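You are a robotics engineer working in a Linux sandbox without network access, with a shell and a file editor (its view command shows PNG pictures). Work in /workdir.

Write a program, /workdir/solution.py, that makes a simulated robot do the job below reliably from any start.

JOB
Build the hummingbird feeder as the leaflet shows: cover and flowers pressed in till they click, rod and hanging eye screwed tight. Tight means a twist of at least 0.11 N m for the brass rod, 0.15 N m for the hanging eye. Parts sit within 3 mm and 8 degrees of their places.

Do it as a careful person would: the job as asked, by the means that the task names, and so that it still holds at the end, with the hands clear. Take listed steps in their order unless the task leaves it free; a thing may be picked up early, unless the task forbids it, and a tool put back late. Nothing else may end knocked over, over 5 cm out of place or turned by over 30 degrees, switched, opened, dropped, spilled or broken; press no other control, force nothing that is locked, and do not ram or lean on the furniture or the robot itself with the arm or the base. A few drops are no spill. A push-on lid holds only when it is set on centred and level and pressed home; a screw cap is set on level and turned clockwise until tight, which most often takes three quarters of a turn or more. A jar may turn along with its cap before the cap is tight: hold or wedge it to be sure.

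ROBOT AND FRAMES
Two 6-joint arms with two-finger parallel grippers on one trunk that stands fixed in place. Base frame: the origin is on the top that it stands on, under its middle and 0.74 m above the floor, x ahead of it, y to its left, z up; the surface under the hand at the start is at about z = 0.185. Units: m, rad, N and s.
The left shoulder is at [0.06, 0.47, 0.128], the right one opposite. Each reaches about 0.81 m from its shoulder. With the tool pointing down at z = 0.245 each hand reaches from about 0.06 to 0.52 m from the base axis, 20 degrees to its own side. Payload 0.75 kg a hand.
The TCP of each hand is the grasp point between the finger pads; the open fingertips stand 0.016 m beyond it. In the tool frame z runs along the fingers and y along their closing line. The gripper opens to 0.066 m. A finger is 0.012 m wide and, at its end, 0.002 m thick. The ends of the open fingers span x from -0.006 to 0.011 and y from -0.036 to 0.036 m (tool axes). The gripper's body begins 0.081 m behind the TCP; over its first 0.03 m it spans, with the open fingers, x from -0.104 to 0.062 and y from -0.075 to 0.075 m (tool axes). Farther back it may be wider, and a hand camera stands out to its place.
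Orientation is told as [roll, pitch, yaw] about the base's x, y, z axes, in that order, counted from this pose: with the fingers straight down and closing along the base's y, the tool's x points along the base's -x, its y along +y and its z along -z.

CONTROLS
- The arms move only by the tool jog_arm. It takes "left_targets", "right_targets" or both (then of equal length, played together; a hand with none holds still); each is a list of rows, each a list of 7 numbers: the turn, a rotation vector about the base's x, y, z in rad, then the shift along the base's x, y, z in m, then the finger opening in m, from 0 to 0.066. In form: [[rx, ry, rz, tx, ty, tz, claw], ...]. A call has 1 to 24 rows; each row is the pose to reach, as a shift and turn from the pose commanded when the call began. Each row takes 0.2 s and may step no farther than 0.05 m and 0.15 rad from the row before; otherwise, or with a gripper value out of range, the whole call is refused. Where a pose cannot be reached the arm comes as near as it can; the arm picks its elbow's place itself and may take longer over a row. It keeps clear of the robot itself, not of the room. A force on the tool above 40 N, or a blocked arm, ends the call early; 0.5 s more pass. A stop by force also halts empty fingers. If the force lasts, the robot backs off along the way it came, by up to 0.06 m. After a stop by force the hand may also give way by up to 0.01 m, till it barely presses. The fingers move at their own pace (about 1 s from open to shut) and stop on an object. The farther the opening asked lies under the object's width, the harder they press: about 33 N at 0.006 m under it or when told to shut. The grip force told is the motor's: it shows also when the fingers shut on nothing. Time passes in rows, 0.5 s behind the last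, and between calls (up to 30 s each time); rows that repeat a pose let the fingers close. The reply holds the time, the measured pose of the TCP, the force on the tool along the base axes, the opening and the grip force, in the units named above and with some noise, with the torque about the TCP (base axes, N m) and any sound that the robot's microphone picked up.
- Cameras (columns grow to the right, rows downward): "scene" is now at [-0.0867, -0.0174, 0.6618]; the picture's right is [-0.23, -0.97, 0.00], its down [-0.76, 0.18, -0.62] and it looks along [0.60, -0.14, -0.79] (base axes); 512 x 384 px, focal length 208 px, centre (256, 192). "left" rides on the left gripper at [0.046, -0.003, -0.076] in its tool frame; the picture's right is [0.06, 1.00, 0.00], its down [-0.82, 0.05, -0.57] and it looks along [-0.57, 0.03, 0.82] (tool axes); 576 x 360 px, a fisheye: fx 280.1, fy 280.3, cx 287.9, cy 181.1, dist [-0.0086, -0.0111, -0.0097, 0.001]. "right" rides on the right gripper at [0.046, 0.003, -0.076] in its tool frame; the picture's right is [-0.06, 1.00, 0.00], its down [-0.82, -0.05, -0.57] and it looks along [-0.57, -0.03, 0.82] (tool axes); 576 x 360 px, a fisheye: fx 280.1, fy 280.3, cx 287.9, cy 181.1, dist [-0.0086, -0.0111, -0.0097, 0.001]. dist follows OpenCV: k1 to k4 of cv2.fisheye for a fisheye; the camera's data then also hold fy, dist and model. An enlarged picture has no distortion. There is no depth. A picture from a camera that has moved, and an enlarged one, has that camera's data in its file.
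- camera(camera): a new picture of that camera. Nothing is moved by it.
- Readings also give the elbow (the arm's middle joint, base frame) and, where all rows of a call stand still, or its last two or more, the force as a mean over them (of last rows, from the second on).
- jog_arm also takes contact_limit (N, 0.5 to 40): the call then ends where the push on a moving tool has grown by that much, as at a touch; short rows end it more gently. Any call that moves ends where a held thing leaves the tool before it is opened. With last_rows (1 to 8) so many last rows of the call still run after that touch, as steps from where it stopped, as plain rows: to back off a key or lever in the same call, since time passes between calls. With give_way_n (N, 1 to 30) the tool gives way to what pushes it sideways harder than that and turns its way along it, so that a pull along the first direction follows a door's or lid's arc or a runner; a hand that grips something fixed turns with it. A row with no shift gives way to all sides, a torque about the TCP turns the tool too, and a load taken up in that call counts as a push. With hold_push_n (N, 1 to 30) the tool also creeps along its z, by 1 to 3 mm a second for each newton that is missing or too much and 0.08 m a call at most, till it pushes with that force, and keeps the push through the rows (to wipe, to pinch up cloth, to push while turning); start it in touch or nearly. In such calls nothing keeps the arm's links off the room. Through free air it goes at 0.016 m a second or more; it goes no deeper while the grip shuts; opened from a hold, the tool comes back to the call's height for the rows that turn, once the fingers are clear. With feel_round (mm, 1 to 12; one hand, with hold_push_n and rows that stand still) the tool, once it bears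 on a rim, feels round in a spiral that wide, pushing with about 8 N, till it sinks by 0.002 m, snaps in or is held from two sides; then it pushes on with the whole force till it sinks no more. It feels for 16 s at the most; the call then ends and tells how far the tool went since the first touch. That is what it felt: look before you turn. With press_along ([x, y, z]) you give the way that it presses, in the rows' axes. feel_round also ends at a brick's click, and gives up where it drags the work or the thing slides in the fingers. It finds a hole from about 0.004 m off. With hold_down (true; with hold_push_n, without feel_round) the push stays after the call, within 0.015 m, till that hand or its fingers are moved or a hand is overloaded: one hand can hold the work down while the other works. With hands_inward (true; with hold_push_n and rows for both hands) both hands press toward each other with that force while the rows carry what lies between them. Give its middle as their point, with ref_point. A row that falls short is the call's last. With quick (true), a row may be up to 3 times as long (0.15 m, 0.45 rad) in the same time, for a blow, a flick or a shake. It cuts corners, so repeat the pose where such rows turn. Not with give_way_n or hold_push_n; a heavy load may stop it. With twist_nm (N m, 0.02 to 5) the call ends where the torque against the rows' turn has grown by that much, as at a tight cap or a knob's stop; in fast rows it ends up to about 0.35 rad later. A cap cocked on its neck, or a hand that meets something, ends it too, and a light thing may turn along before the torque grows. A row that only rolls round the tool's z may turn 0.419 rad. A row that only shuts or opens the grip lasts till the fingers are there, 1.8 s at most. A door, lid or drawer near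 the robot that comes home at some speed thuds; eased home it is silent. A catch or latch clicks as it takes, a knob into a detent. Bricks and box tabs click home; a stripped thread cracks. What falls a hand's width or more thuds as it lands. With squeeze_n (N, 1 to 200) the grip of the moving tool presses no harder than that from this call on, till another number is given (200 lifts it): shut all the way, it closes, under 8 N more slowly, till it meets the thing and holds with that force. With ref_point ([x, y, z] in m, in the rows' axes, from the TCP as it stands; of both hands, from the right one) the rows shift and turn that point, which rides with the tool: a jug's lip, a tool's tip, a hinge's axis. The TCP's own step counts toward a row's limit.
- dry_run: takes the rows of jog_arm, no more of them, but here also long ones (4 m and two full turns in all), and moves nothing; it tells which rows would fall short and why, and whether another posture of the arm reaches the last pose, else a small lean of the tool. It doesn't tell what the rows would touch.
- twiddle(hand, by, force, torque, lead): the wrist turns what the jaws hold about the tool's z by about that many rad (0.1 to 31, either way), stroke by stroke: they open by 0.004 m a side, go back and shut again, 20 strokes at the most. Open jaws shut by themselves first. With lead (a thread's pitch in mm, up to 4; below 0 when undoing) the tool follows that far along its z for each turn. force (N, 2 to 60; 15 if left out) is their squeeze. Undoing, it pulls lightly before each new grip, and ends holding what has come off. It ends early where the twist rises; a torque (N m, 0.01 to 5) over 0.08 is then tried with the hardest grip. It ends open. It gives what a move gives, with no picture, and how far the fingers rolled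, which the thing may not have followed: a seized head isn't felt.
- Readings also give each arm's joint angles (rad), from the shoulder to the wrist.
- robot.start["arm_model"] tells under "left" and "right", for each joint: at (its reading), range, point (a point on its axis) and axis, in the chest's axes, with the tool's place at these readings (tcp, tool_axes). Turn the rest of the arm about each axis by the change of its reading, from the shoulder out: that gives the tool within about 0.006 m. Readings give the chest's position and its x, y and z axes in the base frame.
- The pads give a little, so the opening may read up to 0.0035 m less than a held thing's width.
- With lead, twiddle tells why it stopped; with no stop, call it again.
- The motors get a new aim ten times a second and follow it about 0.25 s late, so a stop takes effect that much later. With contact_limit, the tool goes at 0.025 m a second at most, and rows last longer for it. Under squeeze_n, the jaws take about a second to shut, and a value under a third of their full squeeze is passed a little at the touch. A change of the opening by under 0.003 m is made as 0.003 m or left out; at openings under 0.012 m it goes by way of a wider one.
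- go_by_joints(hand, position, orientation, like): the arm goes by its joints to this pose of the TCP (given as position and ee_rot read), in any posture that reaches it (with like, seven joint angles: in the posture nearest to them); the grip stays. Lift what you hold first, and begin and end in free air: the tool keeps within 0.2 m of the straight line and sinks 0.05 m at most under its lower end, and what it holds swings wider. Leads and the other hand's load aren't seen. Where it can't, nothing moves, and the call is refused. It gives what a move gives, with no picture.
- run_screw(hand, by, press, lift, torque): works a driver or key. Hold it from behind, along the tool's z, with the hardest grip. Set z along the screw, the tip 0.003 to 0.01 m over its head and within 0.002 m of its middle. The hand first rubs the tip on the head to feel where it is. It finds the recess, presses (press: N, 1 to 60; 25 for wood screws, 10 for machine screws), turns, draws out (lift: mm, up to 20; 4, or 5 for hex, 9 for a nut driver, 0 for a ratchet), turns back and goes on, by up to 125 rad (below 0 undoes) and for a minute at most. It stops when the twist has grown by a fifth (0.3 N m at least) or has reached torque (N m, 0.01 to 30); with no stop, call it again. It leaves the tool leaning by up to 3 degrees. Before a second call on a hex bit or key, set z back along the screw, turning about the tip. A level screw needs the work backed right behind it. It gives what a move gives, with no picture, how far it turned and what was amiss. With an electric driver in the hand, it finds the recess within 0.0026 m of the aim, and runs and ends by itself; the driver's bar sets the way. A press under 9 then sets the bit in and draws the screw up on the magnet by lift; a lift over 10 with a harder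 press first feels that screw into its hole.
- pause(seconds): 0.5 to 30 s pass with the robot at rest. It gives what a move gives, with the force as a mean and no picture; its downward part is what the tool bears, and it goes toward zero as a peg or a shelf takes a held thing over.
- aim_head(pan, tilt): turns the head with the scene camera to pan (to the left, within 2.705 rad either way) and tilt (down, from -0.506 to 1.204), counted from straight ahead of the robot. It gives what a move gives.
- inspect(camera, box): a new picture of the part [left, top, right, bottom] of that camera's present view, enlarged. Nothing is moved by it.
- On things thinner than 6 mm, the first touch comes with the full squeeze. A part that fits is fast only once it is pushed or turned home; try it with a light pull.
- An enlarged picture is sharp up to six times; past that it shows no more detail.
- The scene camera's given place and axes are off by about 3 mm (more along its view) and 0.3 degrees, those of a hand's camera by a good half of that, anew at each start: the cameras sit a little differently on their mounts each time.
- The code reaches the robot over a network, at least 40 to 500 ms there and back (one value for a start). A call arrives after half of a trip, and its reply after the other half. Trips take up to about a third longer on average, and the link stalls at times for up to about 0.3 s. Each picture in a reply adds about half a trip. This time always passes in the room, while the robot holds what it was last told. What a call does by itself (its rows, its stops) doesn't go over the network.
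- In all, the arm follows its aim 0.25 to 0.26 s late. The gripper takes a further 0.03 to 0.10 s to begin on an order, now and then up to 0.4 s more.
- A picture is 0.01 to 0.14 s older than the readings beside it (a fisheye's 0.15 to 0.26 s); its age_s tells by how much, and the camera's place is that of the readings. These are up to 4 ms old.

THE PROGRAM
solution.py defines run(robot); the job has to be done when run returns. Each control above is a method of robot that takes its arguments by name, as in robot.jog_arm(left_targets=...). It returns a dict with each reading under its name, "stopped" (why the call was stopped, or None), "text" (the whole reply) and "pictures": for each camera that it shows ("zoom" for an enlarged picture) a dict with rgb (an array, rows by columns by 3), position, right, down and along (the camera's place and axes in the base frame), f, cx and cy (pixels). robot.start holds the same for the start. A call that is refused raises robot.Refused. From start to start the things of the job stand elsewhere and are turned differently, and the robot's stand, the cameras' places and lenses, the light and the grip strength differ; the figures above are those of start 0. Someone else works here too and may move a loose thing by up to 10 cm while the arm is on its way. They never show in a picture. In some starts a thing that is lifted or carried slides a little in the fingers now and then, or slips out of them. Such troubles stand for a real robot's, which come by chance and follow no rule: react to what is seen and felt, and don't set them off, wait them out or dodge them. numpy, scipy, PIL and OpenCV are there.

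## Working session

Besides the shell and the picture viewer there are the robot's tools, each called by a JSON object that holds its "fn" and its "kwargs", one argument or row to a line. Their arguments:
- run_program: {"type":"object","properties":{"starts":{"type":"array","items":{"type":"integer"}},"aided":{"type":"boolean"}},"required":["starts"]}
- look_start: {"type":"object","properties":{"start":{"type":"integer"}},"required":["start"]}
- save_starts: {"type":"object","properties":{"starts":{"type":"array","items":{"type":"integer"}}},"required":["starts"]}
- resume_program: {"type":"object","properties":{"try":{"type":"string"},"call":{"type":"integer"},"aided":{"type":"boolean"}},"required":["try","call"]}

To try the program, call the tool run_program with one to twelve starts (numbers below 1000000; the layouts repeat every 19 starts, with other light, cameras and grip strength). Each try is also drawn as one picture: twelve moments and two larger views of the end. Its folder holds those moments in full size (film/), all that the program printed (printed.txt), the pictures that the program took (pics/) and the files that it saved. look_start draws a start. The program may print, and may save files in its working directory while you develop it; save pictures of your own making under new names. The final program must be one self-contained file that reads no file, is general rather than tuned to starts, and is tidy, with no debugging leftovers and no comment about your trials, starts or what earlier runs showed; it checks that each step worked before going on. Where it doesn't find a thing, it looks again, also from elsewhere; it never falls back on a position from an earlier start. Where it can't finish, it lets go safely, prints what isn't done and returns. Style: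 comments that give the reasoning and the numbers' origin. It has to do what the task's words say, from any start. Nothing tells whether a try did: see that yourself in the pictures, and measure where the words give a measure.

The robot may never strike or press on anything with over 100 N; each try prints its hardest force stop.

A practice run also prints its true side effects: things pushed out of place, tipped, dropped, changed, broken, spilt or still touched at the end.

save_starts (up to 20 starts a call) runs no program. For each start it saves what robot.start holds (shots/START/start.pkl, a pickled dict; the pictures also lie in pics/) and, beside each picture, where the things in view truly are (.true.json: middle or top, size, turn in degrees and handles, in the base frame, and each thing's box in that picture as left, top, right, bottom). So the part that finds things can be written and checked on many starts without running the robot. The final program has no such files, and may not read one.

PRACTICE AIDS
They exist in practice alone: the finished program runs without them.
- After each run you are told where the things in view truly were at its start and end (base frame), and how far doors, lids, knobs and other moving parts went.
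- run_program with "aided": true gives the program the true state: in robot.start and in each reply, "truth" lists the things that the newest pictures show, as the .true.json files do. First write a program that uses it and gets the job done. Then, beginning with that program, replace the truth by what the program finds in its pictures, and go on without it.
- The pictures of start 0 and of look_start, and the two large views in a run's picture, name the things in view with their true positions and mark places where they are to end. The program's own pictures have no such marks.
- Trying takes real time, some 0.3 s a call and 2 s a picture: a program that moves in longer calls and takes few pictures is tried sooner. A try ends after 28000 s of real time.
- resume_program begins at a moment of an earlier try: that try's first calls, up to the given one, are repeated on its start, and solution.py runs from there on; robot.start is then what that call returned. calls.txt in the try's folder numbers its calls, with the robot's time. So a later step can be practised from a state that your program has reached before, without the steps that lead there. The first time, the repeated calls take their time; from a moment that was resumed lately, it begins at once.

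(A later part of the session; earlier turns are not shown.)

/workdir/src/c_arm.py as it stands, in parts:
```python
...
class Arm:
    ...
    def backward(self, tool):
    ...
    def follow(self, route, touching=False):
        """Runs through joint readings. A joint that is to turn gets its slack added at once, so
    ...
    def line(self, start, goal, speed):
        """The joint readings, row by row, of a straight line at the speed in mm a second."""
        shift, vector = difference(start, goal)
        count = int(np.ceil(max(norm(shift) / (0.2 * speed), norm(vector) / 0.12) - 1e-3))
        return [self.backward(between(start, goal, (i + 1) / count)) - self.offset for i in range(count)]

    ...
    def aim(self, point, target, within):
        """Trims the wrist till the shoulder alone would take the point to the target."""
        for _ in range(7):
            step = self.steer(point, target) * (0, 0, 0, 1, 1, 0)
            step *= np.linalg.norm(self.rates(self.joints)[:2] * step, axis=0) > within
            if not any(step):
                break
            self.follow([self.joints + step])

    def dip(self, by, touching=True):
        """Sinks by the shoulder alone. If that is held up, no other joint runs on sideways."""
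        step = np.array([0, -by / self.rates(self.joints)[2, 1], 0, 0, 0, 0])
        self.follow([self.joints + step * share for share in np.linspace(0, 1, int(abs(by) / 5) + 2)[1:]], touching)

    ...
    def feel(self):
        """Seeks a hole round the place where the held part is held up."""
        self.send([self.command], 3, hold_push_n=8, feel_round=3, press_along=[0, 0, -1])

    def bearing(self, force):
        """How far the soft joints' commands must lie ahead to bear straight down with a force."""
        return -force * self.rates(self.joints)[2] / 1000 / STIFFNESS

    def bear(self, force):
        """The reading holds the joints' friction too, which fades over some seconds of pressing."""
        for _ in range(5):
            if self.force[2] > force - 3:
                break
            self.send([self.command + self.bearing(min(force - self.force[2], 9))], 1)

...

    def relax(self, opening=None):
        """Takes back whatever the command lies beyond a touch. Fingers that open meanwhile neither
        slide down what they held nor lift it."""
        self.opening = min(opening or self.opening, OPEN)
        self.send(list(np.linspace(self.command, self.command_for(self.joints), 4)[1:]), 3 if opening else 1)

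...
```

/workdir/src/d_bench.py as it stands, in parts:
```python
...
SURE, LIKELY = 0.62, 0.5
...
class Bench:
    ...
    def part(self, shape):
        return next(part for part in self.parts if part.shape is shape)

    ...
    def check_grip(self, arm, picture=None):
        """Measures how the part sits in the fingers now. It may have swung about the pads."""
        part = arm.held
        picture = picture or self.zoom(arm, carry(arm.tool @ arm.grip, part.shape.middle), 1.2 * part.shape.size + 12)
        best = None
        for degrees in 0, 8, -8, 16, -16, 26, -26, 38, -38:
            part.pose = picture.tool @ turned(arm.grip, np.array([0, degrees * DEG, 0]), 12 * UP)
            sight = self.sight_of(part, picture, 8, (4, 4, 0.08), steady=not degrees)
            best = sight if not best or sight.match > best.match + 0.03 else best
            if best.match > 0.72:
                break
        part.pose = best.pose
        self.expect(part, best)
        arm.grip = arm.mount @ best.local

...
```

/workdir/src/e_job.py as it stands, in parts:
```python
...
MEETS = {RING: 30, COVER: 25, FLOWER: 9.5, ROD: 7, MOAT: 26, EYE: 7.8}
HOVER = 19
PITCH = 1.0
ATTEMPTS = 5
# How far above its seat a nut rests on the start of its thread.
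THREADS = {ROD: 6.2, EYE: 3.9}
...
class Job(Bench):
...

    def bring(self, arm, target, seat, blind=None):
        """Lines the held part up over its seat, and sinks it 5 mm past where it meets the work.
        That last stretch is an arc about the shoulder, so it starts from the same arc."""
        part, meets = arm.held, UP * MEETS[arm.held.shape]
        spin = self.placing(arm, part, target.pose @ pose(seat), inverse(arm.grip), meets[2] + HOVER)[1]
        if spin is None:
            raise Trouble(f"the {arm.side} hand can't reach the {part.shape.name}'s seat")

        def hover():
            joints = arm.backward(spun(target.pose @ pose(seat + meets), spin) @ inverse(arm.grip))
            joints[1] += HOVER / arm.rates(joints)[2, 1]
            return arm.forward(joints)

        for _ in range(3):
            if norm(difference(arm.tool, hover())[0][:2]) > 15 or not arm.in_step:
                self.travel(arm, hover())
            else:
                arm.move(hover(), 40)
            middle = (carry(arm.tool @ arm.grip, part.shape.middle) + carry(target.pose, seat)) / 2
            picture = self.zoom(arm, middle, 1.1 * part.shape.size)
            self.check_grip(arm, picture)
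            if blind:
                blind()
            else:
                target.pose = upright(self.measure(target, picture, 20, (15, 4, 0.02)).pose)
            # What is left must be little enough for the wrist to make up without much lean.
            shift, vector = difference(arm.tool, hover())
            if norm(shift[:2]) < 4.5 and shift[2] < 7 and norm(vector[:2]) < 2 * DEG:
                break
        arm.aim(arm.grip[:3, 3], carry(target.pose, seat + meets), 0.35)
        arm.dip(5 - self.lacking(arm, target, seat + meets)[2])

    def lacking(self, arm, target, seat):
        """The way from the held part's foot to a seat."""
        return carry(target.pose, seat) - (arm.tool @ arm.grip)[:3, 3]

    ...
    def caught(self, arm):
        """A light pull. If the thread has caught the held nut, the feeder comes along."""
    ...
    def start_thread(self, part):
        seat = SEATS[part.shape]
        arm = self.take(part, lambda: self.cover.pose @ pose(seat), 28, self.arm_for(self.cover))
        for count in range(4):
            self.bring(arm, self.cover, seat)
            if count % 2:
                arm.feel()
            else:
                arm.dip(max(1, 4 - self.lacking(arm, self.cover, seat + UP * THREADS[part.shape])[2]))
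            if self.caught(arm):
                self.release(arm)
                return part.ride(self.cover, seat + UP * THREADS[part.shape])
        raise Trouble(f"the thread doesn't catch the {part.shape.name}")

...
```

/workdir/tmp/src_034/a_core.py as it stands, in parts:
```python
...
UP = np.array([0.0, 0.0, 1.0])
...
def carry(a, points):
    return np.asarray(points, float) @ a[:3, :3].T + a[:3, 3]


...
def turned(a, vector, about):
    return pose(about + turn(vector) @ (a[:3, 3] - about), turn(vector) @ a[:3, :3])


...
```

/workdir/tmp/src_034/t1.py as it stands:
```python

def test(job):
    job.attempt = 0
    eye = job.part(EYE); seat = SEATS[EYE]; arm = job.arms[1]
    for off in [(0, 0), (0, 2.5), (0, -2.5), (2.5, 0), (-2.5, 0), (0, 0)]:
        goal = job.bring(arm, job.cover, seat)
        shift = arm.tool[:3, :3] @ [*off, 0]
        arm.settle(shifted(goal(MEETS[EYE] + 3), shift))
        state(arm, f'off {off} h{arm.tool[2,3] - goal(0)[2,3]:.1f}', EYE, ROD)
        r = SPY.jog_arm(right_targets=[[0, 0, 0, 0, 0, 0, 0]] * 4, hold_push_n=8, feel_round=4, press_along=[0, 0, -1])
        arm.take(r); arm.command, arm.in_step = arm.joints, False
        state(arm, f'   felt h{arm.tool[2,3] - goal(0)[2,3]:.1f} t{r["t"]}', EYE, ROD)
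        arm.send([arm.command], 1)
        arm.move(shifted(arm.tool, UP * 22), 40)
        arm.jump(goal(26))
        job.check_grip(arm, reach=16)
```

```bash
cd /workdir && cat src/debug.py src/full.py src/t1.py build.py sh.py lg.py dev.py
```

```text
import pickle, os, sys, time, base64
np.set_printoptions(linewidth=200, suppress=True, precision=1)
NAMES = {'nectar basin': BASIN, 'perch ring': RING, 'ant moat cup': MOAT, 'feeder cover': COVER, 'flower port': FLOWER, 'brass rod': ROD, 'hanging eye': EYE}
HALF = {'nectar basin': 32.5, 'perch ring': 15, 'ant moat cup': 13, 'feeder cover': 15, 'flower port': 11.5, 'brass rod': 51.5, 'hanging eye': 24}
SHAPES = {s.name: s for s in NAMES.values()}
Shape.__reduce__ = lambda self: (shape_named, (self.name,))
def shape_named(name): return SHAPES[name]


class Spy:
    def __init__(self, robot):
        self.r, self.start, self.Refused, self.n, self.truth, self.log = robot, robot.start, robot.Refused, 0, [], []
    def __getattr__(self, name):
        def call(**k):
            self.n += 1
            r = getattr(self.r, name)(**k)
            if 'truth' in r: self.truth = r['truth']
            self.log.append((self.n, name, k, {a: b for a, b in r.items() if a not in ('pictures',)}))
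            extra = [l for l in r['text'].split('\n') if not l.startswith(('t:', 'left_', 'right_', 'chest', 'head pan', 'left joints', 'right joints', 'taken'))]
            extra = [l for l in extra if not l.startswith('stop')]
            if (extra and not r['pictures']) or r['stopped']: print(f'   [{self.n}] {name}', (r['stopped'] or '')[:80], extra or '')
            return r
        return call
    def tell(self, *names):
        for t in self.truth:
            if t['name'] in NAMES and (not names or NAMES[t['name']] in names):
                print('   true', t['name'], (np.array(t['centre']) * 1000 - [0, 0, HALF[t['name']]]), 'yaw', t.get('yaw'), 'tilt', t.get('tilt'))


SPY = None
def draw(sight, others=(), tag=''):
    pic = sight.picture; im = pic.rgb[..., ::-1].copy()
    p, u, n = pic.outline(sight.shape, sight.local, screens_in(pic, others)); ok = pic.holds(u); u, n = u[ok], n[ok]
    if len(u):
        for a, b in zip(u, pic.edge_offsets(u, n, 2)): cv2.circle(im, tuple((a * 16).astype(int)), 18, (0, 255, 0) if abs(b) < 1 else (255, 0, 0), -1, cv2.LINE_AA, 4)
    im = np.ascontiguousarray(im[::-1, ::-1] if pic.arm else im)
    cv2.putText(im, f'{SPY.n} {sight.match:.2f} {sight.shown:.2f}', (5, 25), 0, 0.8, (255, 255, 255), 2)
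    cv2.imwrite(f'fit_{SPY.n:03d}_{sight.shape.name.split()[-1]}{tag}.jpg', im)

_locate = locate
def locate(shape, picture, guess, reach, doubt, *a, **k):
    s = _locate(shape, picture, guess, reach, doubt, *a, **k)
    if SPY and sys._getframe(1).f_code.co_name != 'scan':
        draw(s, a[0] if a else ()); sh, v = difference(guess, s.pose)
        print(f' [{SPY.n}] {sys._getframe(1).f_code.co_name} {shape.name} by {picture.arm.side if picture.arm else "head"} m{s.match:.2f} s{s.shown:.2f} at', s.pose[:3, 3], 'moved', sh, np.degrees(v))
        SPY.log.append((SPY.n, 'sight', shape.name, dict(jpg=cv2.imencode('.png', picture.rgb)[1], focal=picture.focal, centre=picture.centre, given=picture.given, camera=picture.pose, guess=guess, pose=s.pose, reach=reach, doubt=doubt, side=picture.arm and picture.arm.side, screens=[(b.faces, m) for b, m in picture.screens], others=[(o.name, p) for o, p in (a[0] if a else ())], match=s.match)))
    return s


def flat(o, seen):
    """State without classes, for a later resume."""
    if isinstance(o, Shape): return ('shape', o.name)
    if isinstance(o, Spy): return ('robot',)
    if isinstance(o, (Part, Arm, Bench)):
        if id(o) in seen: return ('ref', id(o))
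        seen.add(id(o))
        return ('obj', id(o), type(o).__name__, {k: flat(v, seen) for k, v in vars(o).items()})
    if isinstance(o, (list, tuple)): return ('list', [flat(v, seen) for v in o])
    if isinstance(o, dict) and any(isinstance(k, (Part, Shape)) for k in o): return ('dict', [(flat(k, seen), flat(v, seen)) for k, v in o.items()])
    return ('raw', o)
def unflat(f, made):
    if f[0] == 'shape': return SHAPES[f[1]]
    if f[0] == 'robot': return SPY
    if f[0] == 'ref': return made[f[1]]
    if f[0] == 'obj':
        o = made[f[1]] = object.__new__(globals()[f[2]])
        if f[2] == 'Part': o.base = None
        for k, v in f[3].items(): setattr(o, k, unflat(v, made))
        if f[2] == 'Arm' and hasattr(o, 'sag'): o.command, o.bias = o.command + o.sag, np.zeros(6); del o.sag
        return o
    if f[0] == 'list': return [unflat(v, made) for v in f[1]]
    if f[0] == 'dict': return {unflat(k, made): unflat(v, made) for k, v in f[1]}
    return f[1]
def small(start):
    return {'pictures': {k: {a: (np.zeros(np.shape(b), np.uint8) if a == 'rgb' else b) for a, b in v.items()} for k, v in start['pictures'].items()}}
def checkpoint(job, tag):
    import zlib
    head = job.head; job.head = small({'pictures': {'s': head}})['pictures']['s']
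    open(f'state_{tag}.bin', 'wb').write(zlib.compress(pickle.dumps((SPY.n, small(SPY.start), flat(job, set())))))
    job.head = head
    print(f'== {tag} at call {SPY.n}')
def restore(robot):
    import zlib
    global SPY
    SPY = Spy(robot)
    if not STATE: return None
    SPY.n, SPY.start, f = pickle.loads(zlib.decompress(base64.b64decode(STATE)))
    return unflat(f, {})
def run(robot):
    try:
        test(restore(robot))
    except SystemError as e:
        print(e)
    finally:
        pickle.dump(SPY.log, open('log.pkl', 'wb'))
def tr(shape):
    for t in SPY.truth:
        if NAMES.get(t['name']) is shape: return ' '.join('%.0f' % v for v in np.array(t['centre']) * 1000 - [0, 0, HALF[t['name']]]) + ' y%s t%s' % (t.get('yaw'), t.get('tilt'))
def state(a, tag='', *shapes):
    print('  ', SPY.n, tag, a.tool[:3, 3], np.degrees(a.tool[:2, 2]), 'F', a.force.round(), 'Tz', round(a.torque[2], 2), 'roll %.3f' % a.joints[5], 'w', round(a.width, 1), *('| %s' % tr(s) for s in shapes))

_steps = Job.steps
def steps(self):
    def wrap(i, name, step):
        def go():
            print('##', i, name, 'call', SPY.n, 't', max(a.reply['t'] for a in self.arms))
            step()
            self.done += 1; checkpoint(self, str(i)); self.done -= 1
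        return name, go
    return [wrap(i, *s) for i, s in enumerate(_steps(self))]
Job.steps = steps
def traced(cls, name):
    f = getattr(cls, name)
    def g(self, *a, **k):
        r = f(self, *a, **k)
        arm = self if cls is Arm else next(x for x in a if isinstance(x, Arm))
        sh = [arm.held.shape] if arm.held and arm.held.shape is not FLOWER else [ROD, EYE] if name == 'roll' else []
        if name != 'roll' or k: state(arm, name + ('' if r is None else '=%s' % r) + ' ' + arm.side[0] + ' tilt%.0f' % np.degrees(np.arccos(-arm.tool[2, 2])), *sh, *([] if name == 'grasp' else [COVER if tr(COVER) and name == 'roll' else BASIN]))
        return r
    setattr(cls, name, g)
for c, n in ((Job, 'grasp'), (Job, 'bring'), (Job, 'lower'), (Arm, 'press'), (Arm, 'roll'), (Arm, 'feel'), (Arm, 'aim'), (Job, 'caught')): traced(c, n)
def test(job):
    job = job or Job(SPY)
    job.attempt = 0
    job.work()
    job.finish()

_recover = Job.recover
def recover(self, lost):
    if STOP_AT_TROUBLE: raise SystemError('stop at trouble')
    print('!! recover', lost and lost.shape.name, 'call', SPY.n)
    _recover(self, lost)
Job.recover = recover

def test(job):
    job.attempt = 0
    eye = job.part(EYE); seat = SEATS[EYE]; arm = job.arms[1]
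    aim = Arm.aim
    for off in [(0, 0), (0, 1.2), (0, -1.2), (1.2, 0), (-1.2, 0), (0, 0), (0, 2.2), (0, -2.2), (2.2, 0), (-2.2, 0), (0, 0), (0, 0)]:
        shift = arm.tool[:3, :3] @ [*off, 0]
        n = SPY.n
        Arm.aim = lambda self, point, target, within: aim(self, point, target + shift, within)
        job.bring(arm, job.cover, seat)
        Arm.aim = aim
        def tell(tag): state(arm, f'{tag} lack {arm.tool[:3, :3].T @ -job.lacking(arm, job.cover, seat)} calls {SPY.n - n}', EYE, ROD)
        tell(f'>> off {off}')
        arm.dip(max(1, 4 - job.lacking(arm, job.cover, seat + UP * THREADS[EYE])[2]))
        tell('>>    dip')
        ok = job.caught(arm)
        print('>>    caught', ok)
        if not ok:
            Arm.aim = lambda self, point, target, within: aim(self, point, target + shift, within)
            job.bring(arm, job.cover, seat)
            Arm.aim = aim
            tell('>>    again')
            arm.feel()
            tell('>>    felt')
            ok = job.caught(arm)
            print('>>    caught', ok)
        if ok:
            r = arm.command[5]
            arm.bear(6)
            arm.roll(r - 1.0, 0.2)
            arm.dip(-16, False)
            tell('>>    undone')
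            arm.roll(r, 0.3)
"""build.py [extra src names...] [state=path]"""
import sys,glob,base64
args=[a for a in sys.argv[1:] if '=' not in a and a!='stop'];st=[a[6:] for a in sys.argv[1:] if a.startswith('state=')]
parts=sorted(glob.glob('src/[a-h]_*.py'))+['src/'+a+'.py' for a in args]
t=''.join(open(p).read() for p in parts)
if 'debug' in args: t+='\nSTATE=%r\n'%(base64.b64encode(open(st[0],'rb').read()) if st else None)
if 'debug' in args: t+='STOP_AT_TROUBLE=%r\n'%('stop' in sys.argv)
open('solution.py','w').write(t);compile(t,'solution.py','exec')
"""sh.py run pattern... : contact sheet of fit pictures"""
import sys,glob,cv2,numpy as np
run=glob.glob(f'runs/{sys.argv[1]}*')[0];size=int(sys.argv[2]);fs=[]
for p in sys.argv[3:] or ['']:
    fs+=sorted(glob.glob(f'{run}/fit_{p}*.jpg')) or sorted(glob.glob(f'{run}/pics/{p}*.png')) or sorted(glob.glob(f'{run}/film/{p}*'))
ims=[cv2.imread(f) for f in fs];ims=[cv2.copyMakeBorder(i,0,max(0,i.shape[1]-i.shape[0]),0,0,0) for i in ims];ims=[cv2.resize(i,(size,size),interpolation=cv2.INTER_AREA) for i in ims]
n=min(len(ims),1800//size);ims+=[0*ims[0]]*(-len(ims)%n)
cv2.imwrite('tmp/a.png',np.vstack([np.hstack(ims[i:i+n]) for i in range(0,len(ims),n)]))
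"""lg.py run first last side names"""
import pickle,numpy as np,sys,glob
from scipy.spatial.transform import Rotation as R
np.set_printoptions(linewidth=200,suppress=True,precision=1)
side=sys.argv[4]
for e in pickle.load(open(glob.glob(f'runs/{sys.argv[1]}*/log.pkl')[0],'rb')):
    if e[1]=='jog_arm' and int(sys.argv[2])<=e[0]<=int(sys.argv[3]):
        r=e[3];T=[t for t in r.get('truth',[]) if any(n in t['name'] for n in sys.argv[5:])]
        rows=e[2].get(side+'_targets')
        if not rows: continue
        print(e[0],len(rows),np.array(rows[-1][3:6])*1000,'->',np.array(r[side+'_position'])*1000,np.degrees(r[side+'_ee_rot']),'F',np.array(r[side+'_contact_force']).round(),'Tz',r[side+'_ft_torque'][2],'w%.1f'%(1000*r[side+'_gripper_width']),*['| %d %d %d y%s t%s'%(*np.array(t['centre'])*1000,t['yaw'],t.get('tilt')) for t in T],'STOP' if r['stopped'] else '')
import pickle,cv2,numpy as np,glob,time,solution as s
from solution import *
np.set_printoptions(linewidth=200,suppress=True,precision=2)
NAMES={'nectar basin':BASIN,'perch ring':RING,'ant moat cup':MOAT,'feeder cover':COVER,'flower port':FLOWER,'brass rod':ROD,'hanging eye':EYE}
HALF={'nectar basin':32.5,'perch ring':15,'ant moat cup':13,'feeder cover':15,'flower port':11.5,'brass rod':51.5,'hanging eye':24}
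def true_pose(t):
    return pose(np.array(t['centre'])*1000-[0,0,HALF[t['name']]],turn(UP*t['yaw']*DEG))
def survey_logs():
    for p in sorted(glob.glob('runs/01[01]_start*/log.pkl')):
        L=pickle.load(open(p,'rb'));T={}
        for o in L:
            for t in o['truth']:
                if t['name'] in NAMES:T[(t['name'],tuple(t['centre']))]=t
        yield int(p.split('start')[1].split('/')[0]),[Picture(o['pictures']['zoom'],None,[]) for o in L[1:]],list(T.values())
def draw(sights,size=480):
    pic=sights[0].picture;im=cv2.resize(pic.rgb[...,::-1],(size,size),interpolation=cv2.INTER_CUBIC);k=size/pic.rgb.shape[0]
    for si in sights:
        p,u,n=pic.outline(si.shape,si.local,pic.screens)
        ok=pic.holds(u);u,n=u[ok],n[ok]
        if not len(u): continue
        o=pic.edge_offsets(u,n,2)
        for a,b in zip(u,o): cv2.circle(im,tuple((((a+.5)*k-.5)*16).astype(int)),14,(0,255,0) if abs(b)<1 else (255,0,0),-1,cv2.LINE_AA,4)
    return np.ascontiguousarray(im[::-1,::-1] if pic.arm else im)
def sheet(ims,n,name='tmp/a.png'):
    ims=list(ims)+[0*ims[0]]*(-len(ims)%n)
    cv2.imwrite(name,np.vstack([np.hstack(ims[i:i+n]) for i in range(0,len(ims),n)]))
def pic_of(d):
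    p=object.__new__(Picture);p.rgb=cv2.imdecode(d['jpg'],1);p.arm=None;p.focal=d['focal'];p.centre=d['centre'];p.given=d['camera'];p.fields={}
    p.smooth=cv2.GaussianBlur(p.rgb.astype(np.float32),(0,0),0.8);p.screens=[]
    for f,m in d['screens']:
        b=object.__new__(Block);b.faces=f;p.screens.append((b,m))
    return p
SHAPES={x.name:x for x in NAMES.values()}
def sights(run):
    for f in sorted(glob.glob(f'runs/{run}*/log.pkl')):
        for e in pickle.load(open(f,'rb')):
            if e[1]=='sight': e[3]['run']=f.split('/')[1];yield e[0],SHAPES[e[2]],e[3]
def vote(S,rs,zs):
    V=np.zeros((len(zs),len(rs)));a=np.arange(48)*2*np.pi/48
    for si in S:
        p=si.picture;R,Z,A=np.meshgrid(rs,zs,a);X=np.stack([R*np.cos(A),R*np.sin(A),Z],-1).reshape(-1,3);T=np.stack([-np.sin(A),np.cos(A),0*A],-1).reshape(-1,3)
        u=p.pixels(carry(si.local,X));t=unit(p.pixels(carry(si.local,X+.05*T))-u);n=np.c_[-t[:,1],t[:,0]]
        g=lambda o:cv2.remap(p.smooth,(u+o*n).astype('f').reshape(-1,48*len(rs),2),None,cv2.INTER_LINEAR,borderMode=cv2.BORDER_REPLICATE).reshape(-1,3)
        m=np.linalg.norm(g(.5)-g(-.5),axis=1);V+=(m/(m+6)).reshape(len(zs),len(rs),48).mean(2)
    return V/len(S)
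def peaks(V,rs,zs,n=8):
    V=V.astype('f');k=np.argwhere(V>=cv2.dilate(V,np.ones((5,5))));k=sorted(k,key=lambda i:-V[tuple(i)])[:n]
    return ' '.join('(r%.1f z%.1f %.2f)'%(rs[j],zs[i],V[i,j]) for i,j in k)
def plot(x,y,c,title,size=(350,330),ylim=None):
    im=np.full((size[1],size[0],3),255,np.uint8);x=np.array(x);y=np.array(y)
    if not len(x): return im
    x0,x1=x.min()-1e-6,x.max()+1e-6;y0,y1=ylim or (y.min()-1e-6,y.max()+1e-6)
    X=lambda v:int(40+(v-x0)/(x1-x0)*(size[0]-50));Y=lambda v:int(size[1]-20-(v-y0)/(y1-y0)*(size[1]-45))
    for v in np.linspace(y0,y1,5): cv2.line(im,(40,Y(v)),(size[0],Y(v)),(220,)*3);cv2.putText(im,'%.3g'%v,(0,Y(v)),0,.4,(0,0,0))
    for v in np.linspace(x0,x1,4): cv2.putText(im,'%.3g'%v,(X(v)-20,size[1]-4),0,.4,(0,0,0))
    for a,b,k in zip(x,y,c): cv2.circle(im,(X(a),Y(b)),2,(0,0,255) if k else (255,0,0),-1)
    cv2.putText(im,title,(60,15),0,.5,(0,0,0));return im
```

```bash
cd /workdir && python3 - <<'EOF'
import re
p='src/e_job.py';t=open(p).read()
t=t.replace('''HOVER = 19
''','''HOVER = 19
# After a miss the aim is varied (tool's x, y): first along the camera's view, where it sees worst.
ASIDE = [(0, 0), (1.2, 0), (-1.2, 0), (0, 1.2), (0, -1.2)]
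''')
t=t.replace("def bring(self, arm, target, seat, blind=None):","def bring(self, arm, target, seat, aside, blind=None):")
t=t.replace("arm.aim(arm.grip[:3, 3], carry(target.pose, seat + meets), 0.35)","arm.aim(arm.grip[:3, 3] - (*aside, 0), carry(target.pose, seat + meets), 0.35)")
t=t.replace('''        for _ in range(3):
            self.bring(arm, target, seat, blind)''','''        for aside in ASIDE[:3]:
            self.bring(arm, target, seat, aside, blind)''')
t=t.replace('''        for count in range(4):
            self.bring(arm, self.cover, seat)
            if count % 2:
                arm.feel()
            else:
                arm.dip(max(1, 4 - self.lacking(arm, self.cover, seat + UP * THREADS[part.shape])[2]))
            if self.caught(arm):''','''        for aside in ASIDE:
            self.bring(arm, self.cover, seat, aside)
            arm.dip(max(1, 4 - self.lacking(arm, self.cover, seat + UP * THREADS[part.shape])[2]))
            arm.twist(arm.grip[:3, 3], 0.5, 5)
            if self.caught(arm):''')
open(p,'w').write(t)
p='src/c_arm.py';t=open(p).read()
t=t.replace('''    def relax(self''','''    def twist(self, point, by, force):
        """Turns clockwise about the vertical through a point of the tool, bearing down."""
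        route = self.line(self.tool, self.tool, 1) + [self.backward(turned(self.tool, -UP * a, carry(self.tool, point))) - self.offset
                 for a in np.linspace(0, by, 7)[1:]]
        self.follow([joints + self.bearing(force) for joints in route], touching=True)

    def relax(self''').replace("self.line(self.tool, self.tool, 1) + [","[")
t=t.replace("for _ in range(7):\n            step = self.steer","for _ in range(5):\n            step = self.steer")
open(p,'w').write(t)
p='src/d_bench.py';t=open(p).read()
t=t.replace("best = sight if not best or sight.match > best.match + 0.03 else best","best = sight if not best or sight.match > max(best.match + 0.03, SURE + 0.03) else best")
open(p,'w').write(t)
p='src/debug.py';t=open(p).read()
t=t.replace("(Arm, 'feel'),","(Arm, 'feel'), (Arm, 'twist'),")
open(p,'w').write(t)
EOF
python3 build.py debug full
```

```text
(no output)
```

{"fn": "run_program", "kwargs": {
  "starts": [0,1,2,3],
  "aided": true
}}

```text
start 0: the program ran to its end; ended at 339 s after 173 calls; force stops 0; side effects: none; picture: runs/038_start0/film.png
truly, at the start (base frame, m): nectar basin middle [0.46, -0.089, 0.033], turned -67.0 degrees; perch ring middle [0.421, -0.327, 0.02], turned 91.0 degrees; ant moat cup middle [0.585, -0.264, 0.018], turned 91.0 degrees; feeder cover middle [0.431, 0.142, 0.02], turned 90.0 degrees; flower port middle [0.591, 0.084, 0.019], turned 90.0 degrees; flower port middle [0.591, 0.144, 0.019], turned 90.0 degrees; flower port middle [0.624, 0.245, 0.017], turned -80.0 degrees; brass rod middle [0.589, -0.336, 0.057], turned 91.0 degrees; hanging eye middle [0.59, -0.396, 0.029], turned 91.0 degrees; breakfast plate middle [0.255, -0.83, 0.196], turned 180.0 degrees;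 berry bowl middle [0.295, -1.035, 0.208], turned 180.0 degrees
truly, at the end (base frame, m): nectar basin middle [0.403, -0.093, 0.033], turned -66.0 degrees; perch ring middle [0.402, -0.092, 0.021], turned 128.0 degrees; ant moat cup middle [0.585, -0.264, 0.018], turned 91.0 degrees; feeder cover middle [0.403, -0.093, 0.043], turned 93.0 degrees; flower port middle [0.451, -0.09, 0.044], turned 73.0 degrees; flower port middle [0.377, -0.052, 0.044], turned 92.0 degrees; flower port middle [0.624, 0.245, 0.017], turned -80.0 degrees; brass rod middle [0.589, -0.336, 0.057], turned 91.0 degrees; hanging eye middle [0.59, -0.396, 0.029], turned 91.0 degrees; perch tray middle [0.471, -0.326, 0.007], turned 91.0 degrees; flower tray middle [0.471, 0.143, 0.009], turned 90.0 degrees; feeder leaflet middle [0.18, -0.06, 0.133], turned 90.0 degrees
 moved [ 0. -0.  0.] [-0.1 -0.   0.3]
 [123] sight_of cover by left m0.82 s0.37 at [398.9 -84.7  31.5] moved [-6.1  3.8  0.2] [ 0.  -0.  -0.3]
 [125] sight_of flower by left m0.89 s0.74 at [374.1 -44.8  62.7] moved [-0.1  0.1  0.1] [ 0.  0. -0.]
 [125] sight_of cover by left m0.77 s0.39 at [399.  -84.6  31.7] moved [0.  0.1 0.1] [-0.1  0.1 -0. ]
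   127 aim l tilt17 [372.4 -41.3  92.2] [  8.  -14.6] F [-5.  8. -5.] Tz 0.04 roll 0.019 w 27.3 | 399 -87 0 y-67.0 t0
   128 bring l tilt15 [371.6 -40.4  72.6] [  7. -13.] F [-9. 13.  4.] Tz 0.02 roll 0.019 w 27.3 | 399 -87 0 y-67.0 t0
   [129] jog_arm stopped in row 4 (left hand): it sank and bears again, or is held from two sides ['the left tool went since the first touch: [0.0022, -0.0022, -0.0014]', 'heard: snap']
   129 feel l tilt17 [374.8 -44.1  65.1] [  7.9 -14.7] F [-7. 11. -4.] Tz 0.03 roll 0.027 w 27.3 | 403 -92 0 y-66.0 t0
   129 lower=True l tilt17 [374.8 -44.1  65.1] [  7.9 -14.7] F [-7. 11. -4.] Tz 0.03 roll 0.027 w 27.3 | 403 -92 0 y-66.0 t0
   129 press l tilt17 [374.8 -44.1  65.1] [  7.9 -14.7] F [-7. 11. -4.] Tz 0.03 roll 0.027 w 27.3 | 403 -92 0 y-66.0 t0
== 6 at call 132
## 7 press in a flower call 132 t 247.0
 [135] sight_of flower by left m0.91 s1.00 at [622.9 245.9   8.9] moved [-7.3  3.1  2.5] [-0.1 -0.1  2.8]
Trying to press in a flower: the left hand has no way to hold the flower.
!! recover None call 135
## 7 press in a flower call 141 t 266.0
 [143] sight_of flower by left m0.91 s1.00 at [622.9 244.8   9.2] moved [-0.1 -1.   0.3] [-0.   0.1 -0. ]
Trying to press in a flower: the left hand has no way to hold the flower.
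!! recover None call 143
## 7 press in a flower call 149 t 284.3
 [151] sight_of flower by left m0.87 s1.00 at [624.1 246.4   9.4] moved [1.2 1.5 0.2] [-0.  -0.1 -0.1]
Trying to press in a flower: the left hand has no way to hold the flower.
!! recover None call 151
## 7 press in a flower call 157 t 301.7
 [159] sight_of flower by left m0.87 s1.00 at [623.4 243.6   9.8] moved [-0.7 -2.8  0.4] [0.  0.1 0.1]
Trying to press in a flower: the left hand has no way to hold the flower.
!! recover None call 159
## 7 press in a flower call 165 t 320.3
 [167] sight_of flower by left m0.93 s1.00 at [624.9 246.3   9.7] moved [ 1.5  2.7 -0. ] [-0.3 -0.1 -0. ]
Trying to press in a flower: the left hand has no way to hold the flower.
Not done: press in a flower; bring the feeder under a hand; set the rod on; screw the rod tight; put on the moat cup; set the eye on; screw the eye tight.

start 1: the program ran to its end; ended at 956 s after 544 calls; force stops 0; side effects: none; picture: runs/038_start1/film.png
truly, at the start (base frame, m): nectar basin middle [0.478, 0.047, 0.033], turned 71.0 degrees; perch ring middle [0.408, -0.211, 0.02], turned 91.0 degrees; ant moat cup middle [0.573, -0.149, 0.018], turned 91.0 degrees; feeder cover middle [0.427, 0.292, 0.02], turned 86.0 degrees; flower port middle [0.582, 0.222, 0.019], turned 86.0 degrees; flower port middle [0.586, 0.282, 0.019], turned 86.0 degrees; flower port middle [0.493, 0.394, 0.017], turned -99.0 degrees; brass rod middle [0.577, -0.221, 0.057], turned 91.0 degrees; hanging eye middle [0.577, -0.281, 0.029], turned 91.0 degrees; breakfast plate middle [0.255, -0.73, 0.196], turned 180.0 degrees; berry bowl middle [0.295, -0.935, 0.208], turned 180.0 degrees; feeder leaflet middle [0.18, 0.04, 0.133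], turned 90.0 degrees; flower tray middle [0.466, 0.29, 0.009], turned 86.0 degrees
truly, at the end (base frame, m): nectar basin middle [0.422, -0.191, 0.038], turned 27.0 degrees; perch ring middle [0.423, -0.19, 0.026], turned 72.0 degrees; ant moat cup middle [0.423, -0.19, 0.146], turned 98.0 degrees; feeder cover middle [0.422, -0.191, 0.048], turned 66.0 degrees; flower port middle [0.466, -0.21, 0.049], turned 26.0 degrees; flower port middle [0.417, -0.143, 0.049], turned 6.0 degrees; flower port middle [0.383, -0.219, 0.049], turned 165.0 degrees; brass rod middle [0.422, -0.191, 0.115], turned 99.0 degrees; hanging eye middle [0.422, -0.191, 0.183], turned 21.0 degrees; breakfast plate middle [0.255, -0.73, 0.196], turned 180.0 degrees; flower tray middle [0.466, 0.29, 0.009], turned 86.0 degrees; perch tray middle [0.459, -0.21, 0.007], turned 91.0 degrees
4 y99.0 t0 | 423 -190 160 y-51.0 t0 | 422 -190 33 y66.0 t0
 [484] sight_of cover by right m0.83 s0.83 at [ 426.5 -193.8   37. ] moved [0.4 0.8 0.2] [-0.3  0.3 -0.1]
   485 aim r tilt0 [ 425.1 -193.3  185.9] [-0.2  0.1] F [21. 14.  6.] Tz 0.06 roll -1.548 w 45.9 | 422 -190 6 y27.0 t0
   486 aim r tilt0 [ 424.9 -193.5  188.4] [0.1 0.4] F [17. 12.  4.] Tz -0.03 roll -1.550 w 45.9 | 422 -190 6 y27.0 t0
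   494 roll r tilt0 [ 424.2 -195.   187.6] [0.4 0. ] F [-2. -1. 12.] Tz 0.04 roll 1.596 w 21.0 | 422 -191 64 y99.0 t0 | 422 -191 160 y129.0 t0 | 422 -191 33 y66.0 t0
 [498] sight_of cover by right m0.81 s0.82 at [ 425.8 -194.4   36.9] moved [-0.7 -0.6 -0.2] [-0.4  0.4  0.1]
   503 aim r tilt0 [ 424.8 -193.2  184.2] [0.2 0.1] F [7. 5. 2.] Tz 0.0 roll -1.549 w 45.9 | 422 -191 6 y27.0 t0
   504 aim r tilt1 [ 424.2 -193.8  188.1] [0.7 0.5] F [19. 14.  6.] Tz -0.03 roll -1.549 w 45.9 | 422 -191 6 y27.0 t0
   512 roll r tilt1 [ 423.8 -195.8  187.3] [ 0.6 -0. ] F [ 2. -0. 18.] Tz 0.07 roll 1.591 w 21.0 | 422 -191 64 y99.0 t0 | 422 -191 159 y-50.0 t0 | 422 -191 33 y66.0 t0
 [516] sight_of cover by right m0.82 s0.83 at [ 425.4 -195.1   36.8] moved [-0.3 -0.7 -0.1] [-0.4  0.4 -0. ]
   518 aim r tilt1 [ 425.1 -193.5  185.7] [0.5 0.4] F [14.  9.  6.] Tz -0.01 roll -1.548 w 45.9 | 422 -191 6 y27.0 t0
   518 aim r tilt1 [ 425.1 -193.5  185.7] [0.5 0.4] F [14.  9.  6.] Tz -0.01 roll -1.548 w 45.9 | 422 -191 6 y27.0 t0
   522 roll r tilt0 [ 424.2 -194.9  184.5] [-0.  -0.3] F [-18. -12.  -3.] Tz 0.06 roll 1.592 w 21.0 | 422 -191 64 y98.0 t0 | 422 -191 159 y130.0 t0 | 422 -191 33 y66.0 t0
 [526] sight_of cover by right m0.81 s0.83 at [ 425.7 -194.7   36.9] moved [0.3 0.5 0.1] [-0.4  0.4 -0.3]
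   528 aim r tilt0 [ 424.1 -193.3  186. ] [0.2 0.1] F [-3. -3. -4.] Tz 0.04 roll -1.542 w 45.9 | 422 -191 6 y27.0 t0
   528 aim r tilt0 [ 424.1 -193.3  186. ] [0.2 0.1] F [-3. -3. -4.] Tz 0.04 roll -1.542 w 45.9 | 422 -191 6 y27.0 t0
   [533] jog_arm stopped in row 22 (right hand): the torque grew by the amount asked; the command 
   533 roll r tilt0 [ 425.  -194.3  182.7] [ 0.3 -0.2] F [6. 5. 6.] Tz -0.15 roll 0.530 w 20.7 | 422 -191 64 y99.0 t0 | 422 -191 159 y26.0 t0 | 422 -191 33 y66.0 t0
   [535] jog_arm stopped in row 3 (right hand): the torque grew by the amount asked; the commande 
   535 roll r tilt1 [ 424.9 -194.4  182.6] [ 0.5 -0.3] F [7. 5. 4.] Tz -0.26 roll 0.590 w 20.7 | 422 -191 64 y100.0 t0 | 422 -191 159 y21.0 t0 | 422 -191 33 y66.0 t0
== 13 at call 538
The feeder is built.

start 2: the program ran to its end; ended at 402 s after 200 calls; force stops 0; side effects: none; picture: runs/038_start2/film.png
truly, at the start (base frame, m): nectar basin middle [0.465, 0.037, 0.033], turned 128.0 degrees; perch ring middle [0.432, -0.251, 0.02], turned 91.0 degrees; ant moat cup middle [0.597, -0.189, 0.018], turned 91.0 degrees; feeder cover middle [0.436, 0.292, 0.02], turned 85.0 degrees; flower port middle [0.59, 0.219, 0.019], turned 85.0 degrees; flower port middle [0.595, 0.278, 0.019], turned 85.0 degrees; flower port middle [0.625, 0.351, 0.017], turned -21.0 degrees; brass rod middle [0.6, -0.261, 0.057], turned 91.0 degrees; hanging eye middle [0.601, -0.321, 0.029], turned 91.0 degrees; feeder leaflet middle [0.183, 0.095, 0.133], turned 91.0 degrees; flower tray middle [0.475, 0.289, 0.009], turned 85.0 degrees; perch tray middle [0.482, -0.25, 0.007], turned 91.0 degrees
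truly, at the end (base frame, m): nectar basin middle [0.403, 0.044, 0.033], turned 111.0 degrees; perch ring middle [0.403, 0.045, 0.021], turned 110.0 degrees; ant moat cup middle [0.597, -0.189, 0.018], turned 91.0 degrees; feeder cover middle [0.436, 0.292, 0.02], turned 85.0 degrees; flower port middle [0.59, 0.219, 0.019], turned 85.0 degrees; flower port middle [0.595, 0.278, 0.019], turned 85.0 degrees; flower port middle [0.625, 0.351, 0.017], turned -21.0 degrees; brass rod middle [0.6, -0.261, 0.057], turned 91.0 degrees; hanging eye middle [0.601, -0.321, 0.029], turned 91.0 degrees; breakfast plate middle [0.255, -0.73, 0.196], turned 180.0 degrees; flower tray middle [0.475, 0.289, 0.009], turned 85.0 degrees; perch tray middle [0.482, -0.25, 0.007], turned 91.0 degrees; feeder leaflet middle [0.183, 0.095, 0.133], turned 91.0 degrees
187 aim l tilt8 [489.9  81.4  39.5] [ 3.7 -6.7] F [ 6. -6. -1.] Tz 0.0 roll 0.374 w 21.6 | 408 32 0 y118.0 t0
   188 grasp l tilt8 [489.5  81.1  39.6] [ 3.6 -6.9] F [ 5. -4.  0.] Tz 0.05 roll 0.373 w 5.1 | 403 45 6 y110.0 t0
 [190] sight_of perch ring by left m0.30 s0.39 at [407.6  42.6  39.7] moved [1.6 8.6 0.3] [ 1.1 -0.1 -0.4]
 [190] sight_of perch ring by left m0.39 s0.39 at [407.2  41.   38.5] moved [ 2.6  4.5 -1.1] [-3.7 -1.4 -0.2]
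 [190] sight_of perch ring by left m0.22 s0.46 at [405.3  40.3  36.2] moved [-2.1  8.9 -3.6] [-1.7  1.8  1. ]
 [190] sight_of perch ring by left m0.20 s0.34 at [408.1  45.6  39.4] moved [ 4.8  6.5 -0.7] [-4.2 -0.9 -0.1]
 [190] sight_of perch ring by left m0.19 s0.50 at [407.3  38.8  40.4] moved [-1.4  9.9 -0. ] [-0.9 -1.  -0.9]
 [190] sight_of perch ring by left m0.17 s0.37 at [400.2  49.6  38.5] moved [-1.5  7.5 -2.9] [0.3 1.7 0.6]
 [190] sight_of perch ring by left m0.14 s0.55 at [410.4  34.8  42.1] moved [0.1 8.9 0.3] [ 0.3 -0.6 -0.2]
 [190] sight_of perch ring by left m0.10 s0.31 at [410.5  37.2  40.6] moved [10.7 -8.3 -3. ] [ 0.9 -1.8  4.1]
 [190] sight_of perch ring by left m0.09 s0.56 at [412.6  32.3  41.4] moved [ 0.6  9.6 -2.8] [-0.9  1.7  0.4]
Trying to put on the perch ring: the perch ring isn't where it should be.
 [194] sight_of perch ring by left m0.32 s0.41 at [407.9  42.8  31.6] moved [ 2.7  8.1 -4.4] [-0.9  4.  -0.9]
 [194] sight_of perch ring by left m0.38 s0.38 at [406.8  43.8  37.7] moved [2.9 6.5 1.5] [-3.3 -2.6 -1.4]
 [194] sight_of perch ring by left m0.20 s0.46 at [405.6  40.7  35.3] moved [-1.   8.5 -0.9] [-0.7  0.6  0.2]
 [194] sight_of perch ring by left m0.23 s0.35 at [405.6  46.5  33.2] moved [ 3.1  6.6 -3.4] [-3.   1.4  0.1]
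 [194] sight_of perch ring by left m0.21 s0.48 at [406.7  38.7  36.2] moved [-1.2  9.1 -0.7] [-1.4 -0.5 -0.5]
 [194] sight_of perch ring by left m0.17 s0.33 at [402.2  44.6  38.3] moved [1.3 1.7 0.4] [ 0.1 -0.1  1. ]
 [194] sight_of perch ring by left m0.18 s0.56 at [408.3  36.8  37.8] moved [-1.2 10.2 -0.4] [-0.3 -1.7 -0.6]
 [194] sight_of perch ring by left m0.10 s0.31 at [407.8  39.2  40.8] moved [ 8.7 -7.   0.6] [ 0.4 -1.3  1.5]
 [194] sight_of perch ring by left m0.12 s0.55 at [412.3  32.2  38.6] moved [ 1.1  8.8 -2. ] [-0.8  1.8  0.8]
Not done: put on the perch ring; press on the cover; press in a flower; press in a flower; press in a flower; bring the feeder under a hand; set the rod on; screw the rod tight; put on the moat cup; set the eye on; screw the eye tight.

start 3: the program ran to its end; ended at 294 s after 151 calls; force stops 0; side effects: none; picture: runs/038_start3/film.png
truly, at the start (base frame, m): nectar basin middle [0.569, 0.005, 0.033], turned -111.0 degrees; perch ring middle [0.418, -0.283, 0.02], turned 88.0 degrees; ant moat cup middle [0.585, -0.229, 0.018], turned 88.0 degrees; feeder cover middle [0.451, 0.237, 0.02], turned 89.0 degrees; flower port middle [0.61, 0.176, 0.019], turned 89.0 degrees; flower port middle [0.611, 0.236, 0.019], turned 89.0 degrees; flower port middle [0.55, 0.406, 0.012], turned 123.0 degrees; brass rod middle [0.585, -0.301, 0.057], turned 88.0 degrees; hanging eye middle [0.583, -0.361, 0.029], turned 88.0 degrees; breakfast plate middle [0.255, -0.78, 0.196], turned 180.0 degrees; flower tray middle [0.491, 0.237, 0.009], turned 89.0 degrees; feeder leaflet middle [0.181, 0.048, 0.133], turned 91.0 degrees; berry bowl middle [0.295, -0.985, 0.208], turned 180.0 degrees
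truly, at the end (base frame, m): nectar basin middle [0.403, -0.018, 0.033], turned -120.0 degrees; perch ring middle [0.403, -0.018, 0.021], turned 129.0 degrees; ant moat cup middle [0.585, -0.229, 0.018], turned 88.0 degrees; feeder cover middle [0.451, 0.237, 0.02], turned 89.0 degrees; flower port middle [0.61, 0.176, 0.019], turned 89.0 degrees; flower port middle [0.611, 0.236, 0.019], turned 89.0 degrees; flower port middle [0.55, 0.406, 0.012], turned 123.0 degrees; brass rod middle [0.585, -0.301, 0.057], turned 88.0 degrees; hanging eye middle [0.583, -0.361, 0.029], turned 88.0 degrees; perch tray middle [0.468, -0.285, 0.007], turned 88.0 degrees; breakfast plate middle [0.255, -0.78, 0.196], turned 180.0 degrees; flower tray middle [0.491, 0.237, 0.009], turned 89.0 degrees

 [64] sight_of perch ring by right m0.67 s0.46 at [406.1 -24.8  54.6] moved [ 0.1 -0.1 -0.1] [-0.2 -0.1 -0. ]
 [64] sight_of perch ring by right m0.48 s0.45 at [409.8 -23.6  54.9] moved [ 5.9  2.5 -1. ] [ 3.1 -4.4  1.3]
 [64] sight_of perch ring by right m0.42 s0.50 at [404.9 -22.2  48.7] moved [-3.3  1.  -5. ] [1.7 7.4 1.5]
 [64] sight_of perch ring by right m0.28 s0.37 at [397.1 -25.6  53.2] moved [-4.9  1.9 -4.5] [ 1.5  2.5 -2.1]
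 [64] sight_of perch ring by right m0.28 s0.53 at [402.  -21.2  52.8] moved [-8.5  0.3 -0.4] [0.  0.5 0. ]
 [64] sight_of perch ring by right m0.21 s0.37 at [400.8 -25.1  58.3] moved [ 1.   3.8 -1.8] [ 0.9  2.  -0.3]
 [64] sight_of perch ring by right m0.24 s0.61 at [404.1 -20.6  51.6] moved [-9.4 -1.1 -1.4] [ 1.3  0.4 -0.1]
 [64] sight_of perch ring by right m0.20 s0.36 at [389.4 -33.6  63.6] moved [-8.5 -3.2 -0.1] [ 0.5  0.8 -0.7]
 [64] sight_of perch ring by right m0.20 s0.64 at [406.9 -19.7  50.4] moved [-10.2  -2.4  -3.3] [ 3.5 -0.1 -1. ]
 [64] sight_of basin by right m0.94 s0.63 at [403.9 -26.2  -0.9] moved [-0.2 -0.1  0.2] [-0.2 -0.1  0. ]
   67 aim r tilt4 [463.1 -96.7  84.8] [1.8 3.9] F [-11. -11.  -5.] Tz 0.04 roll 0.144 w 5.6 | 404 -23 54 y129.0 t3 | 406 -26 0 y-121.0 t0
   68 bring r tilt3 [464.8 -99.5  62.8] [0.4 2.6] F [-13. -14.   2.] Tz -0.02 roll 0.144 w 5.6 | 406 -25 49 y128.0 t11 | 406 -26 0 y-121.0 t0
   [69] jog_arm stopped in row 4 (right hand): it sank and bears again, or is held from two side ['the right tool went since the first touch: [-0.002, 0.0013, -0.0434]']
   69 feel r tilt1 [463.5 -97.7  14.6] [-1.2  0.5] F [0. 2. 0.] Tz 0.01 roll 0.148 w 3.3 | 442 -65 85 y122.0 t71 | 400 -17 0 y-120.0 t0
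   69 lower=True r tilt1 [463.5 -97.7  14.6] [-1.2  0.5] F [0. 2. 0.] Tz 0.01 roll 0.148 w 3.3 | 442 -65 85 y122.0 t71 | 400 -17 0 y-120.0 t0
 [72] sight_of perch ring by right m0.42 s0.45 at [400.2 -19.6 -14.4] moved [-4.8  7.  -0.3] [-2.7 -0.1  2.7]
Trying to put on the perch ring: the perch ring isn't where it should be.
!! recover perch ring call 72
Trying to put on the perch ring: can't find the perch ring.
!! recover None call 97
Trying to put on the perch ring: can't find the perch ring.
!! recover None call 121
Trying to put on the perch ring: can't find the perch ring.
Not done: put on the perch ring; press on the cover; press in a flower; press in a flower; press in a flower; bring the feeder under a hand; set the rod on; screw the rod tight; put on the moat cup; set the eye on; screw the eye tight.
```

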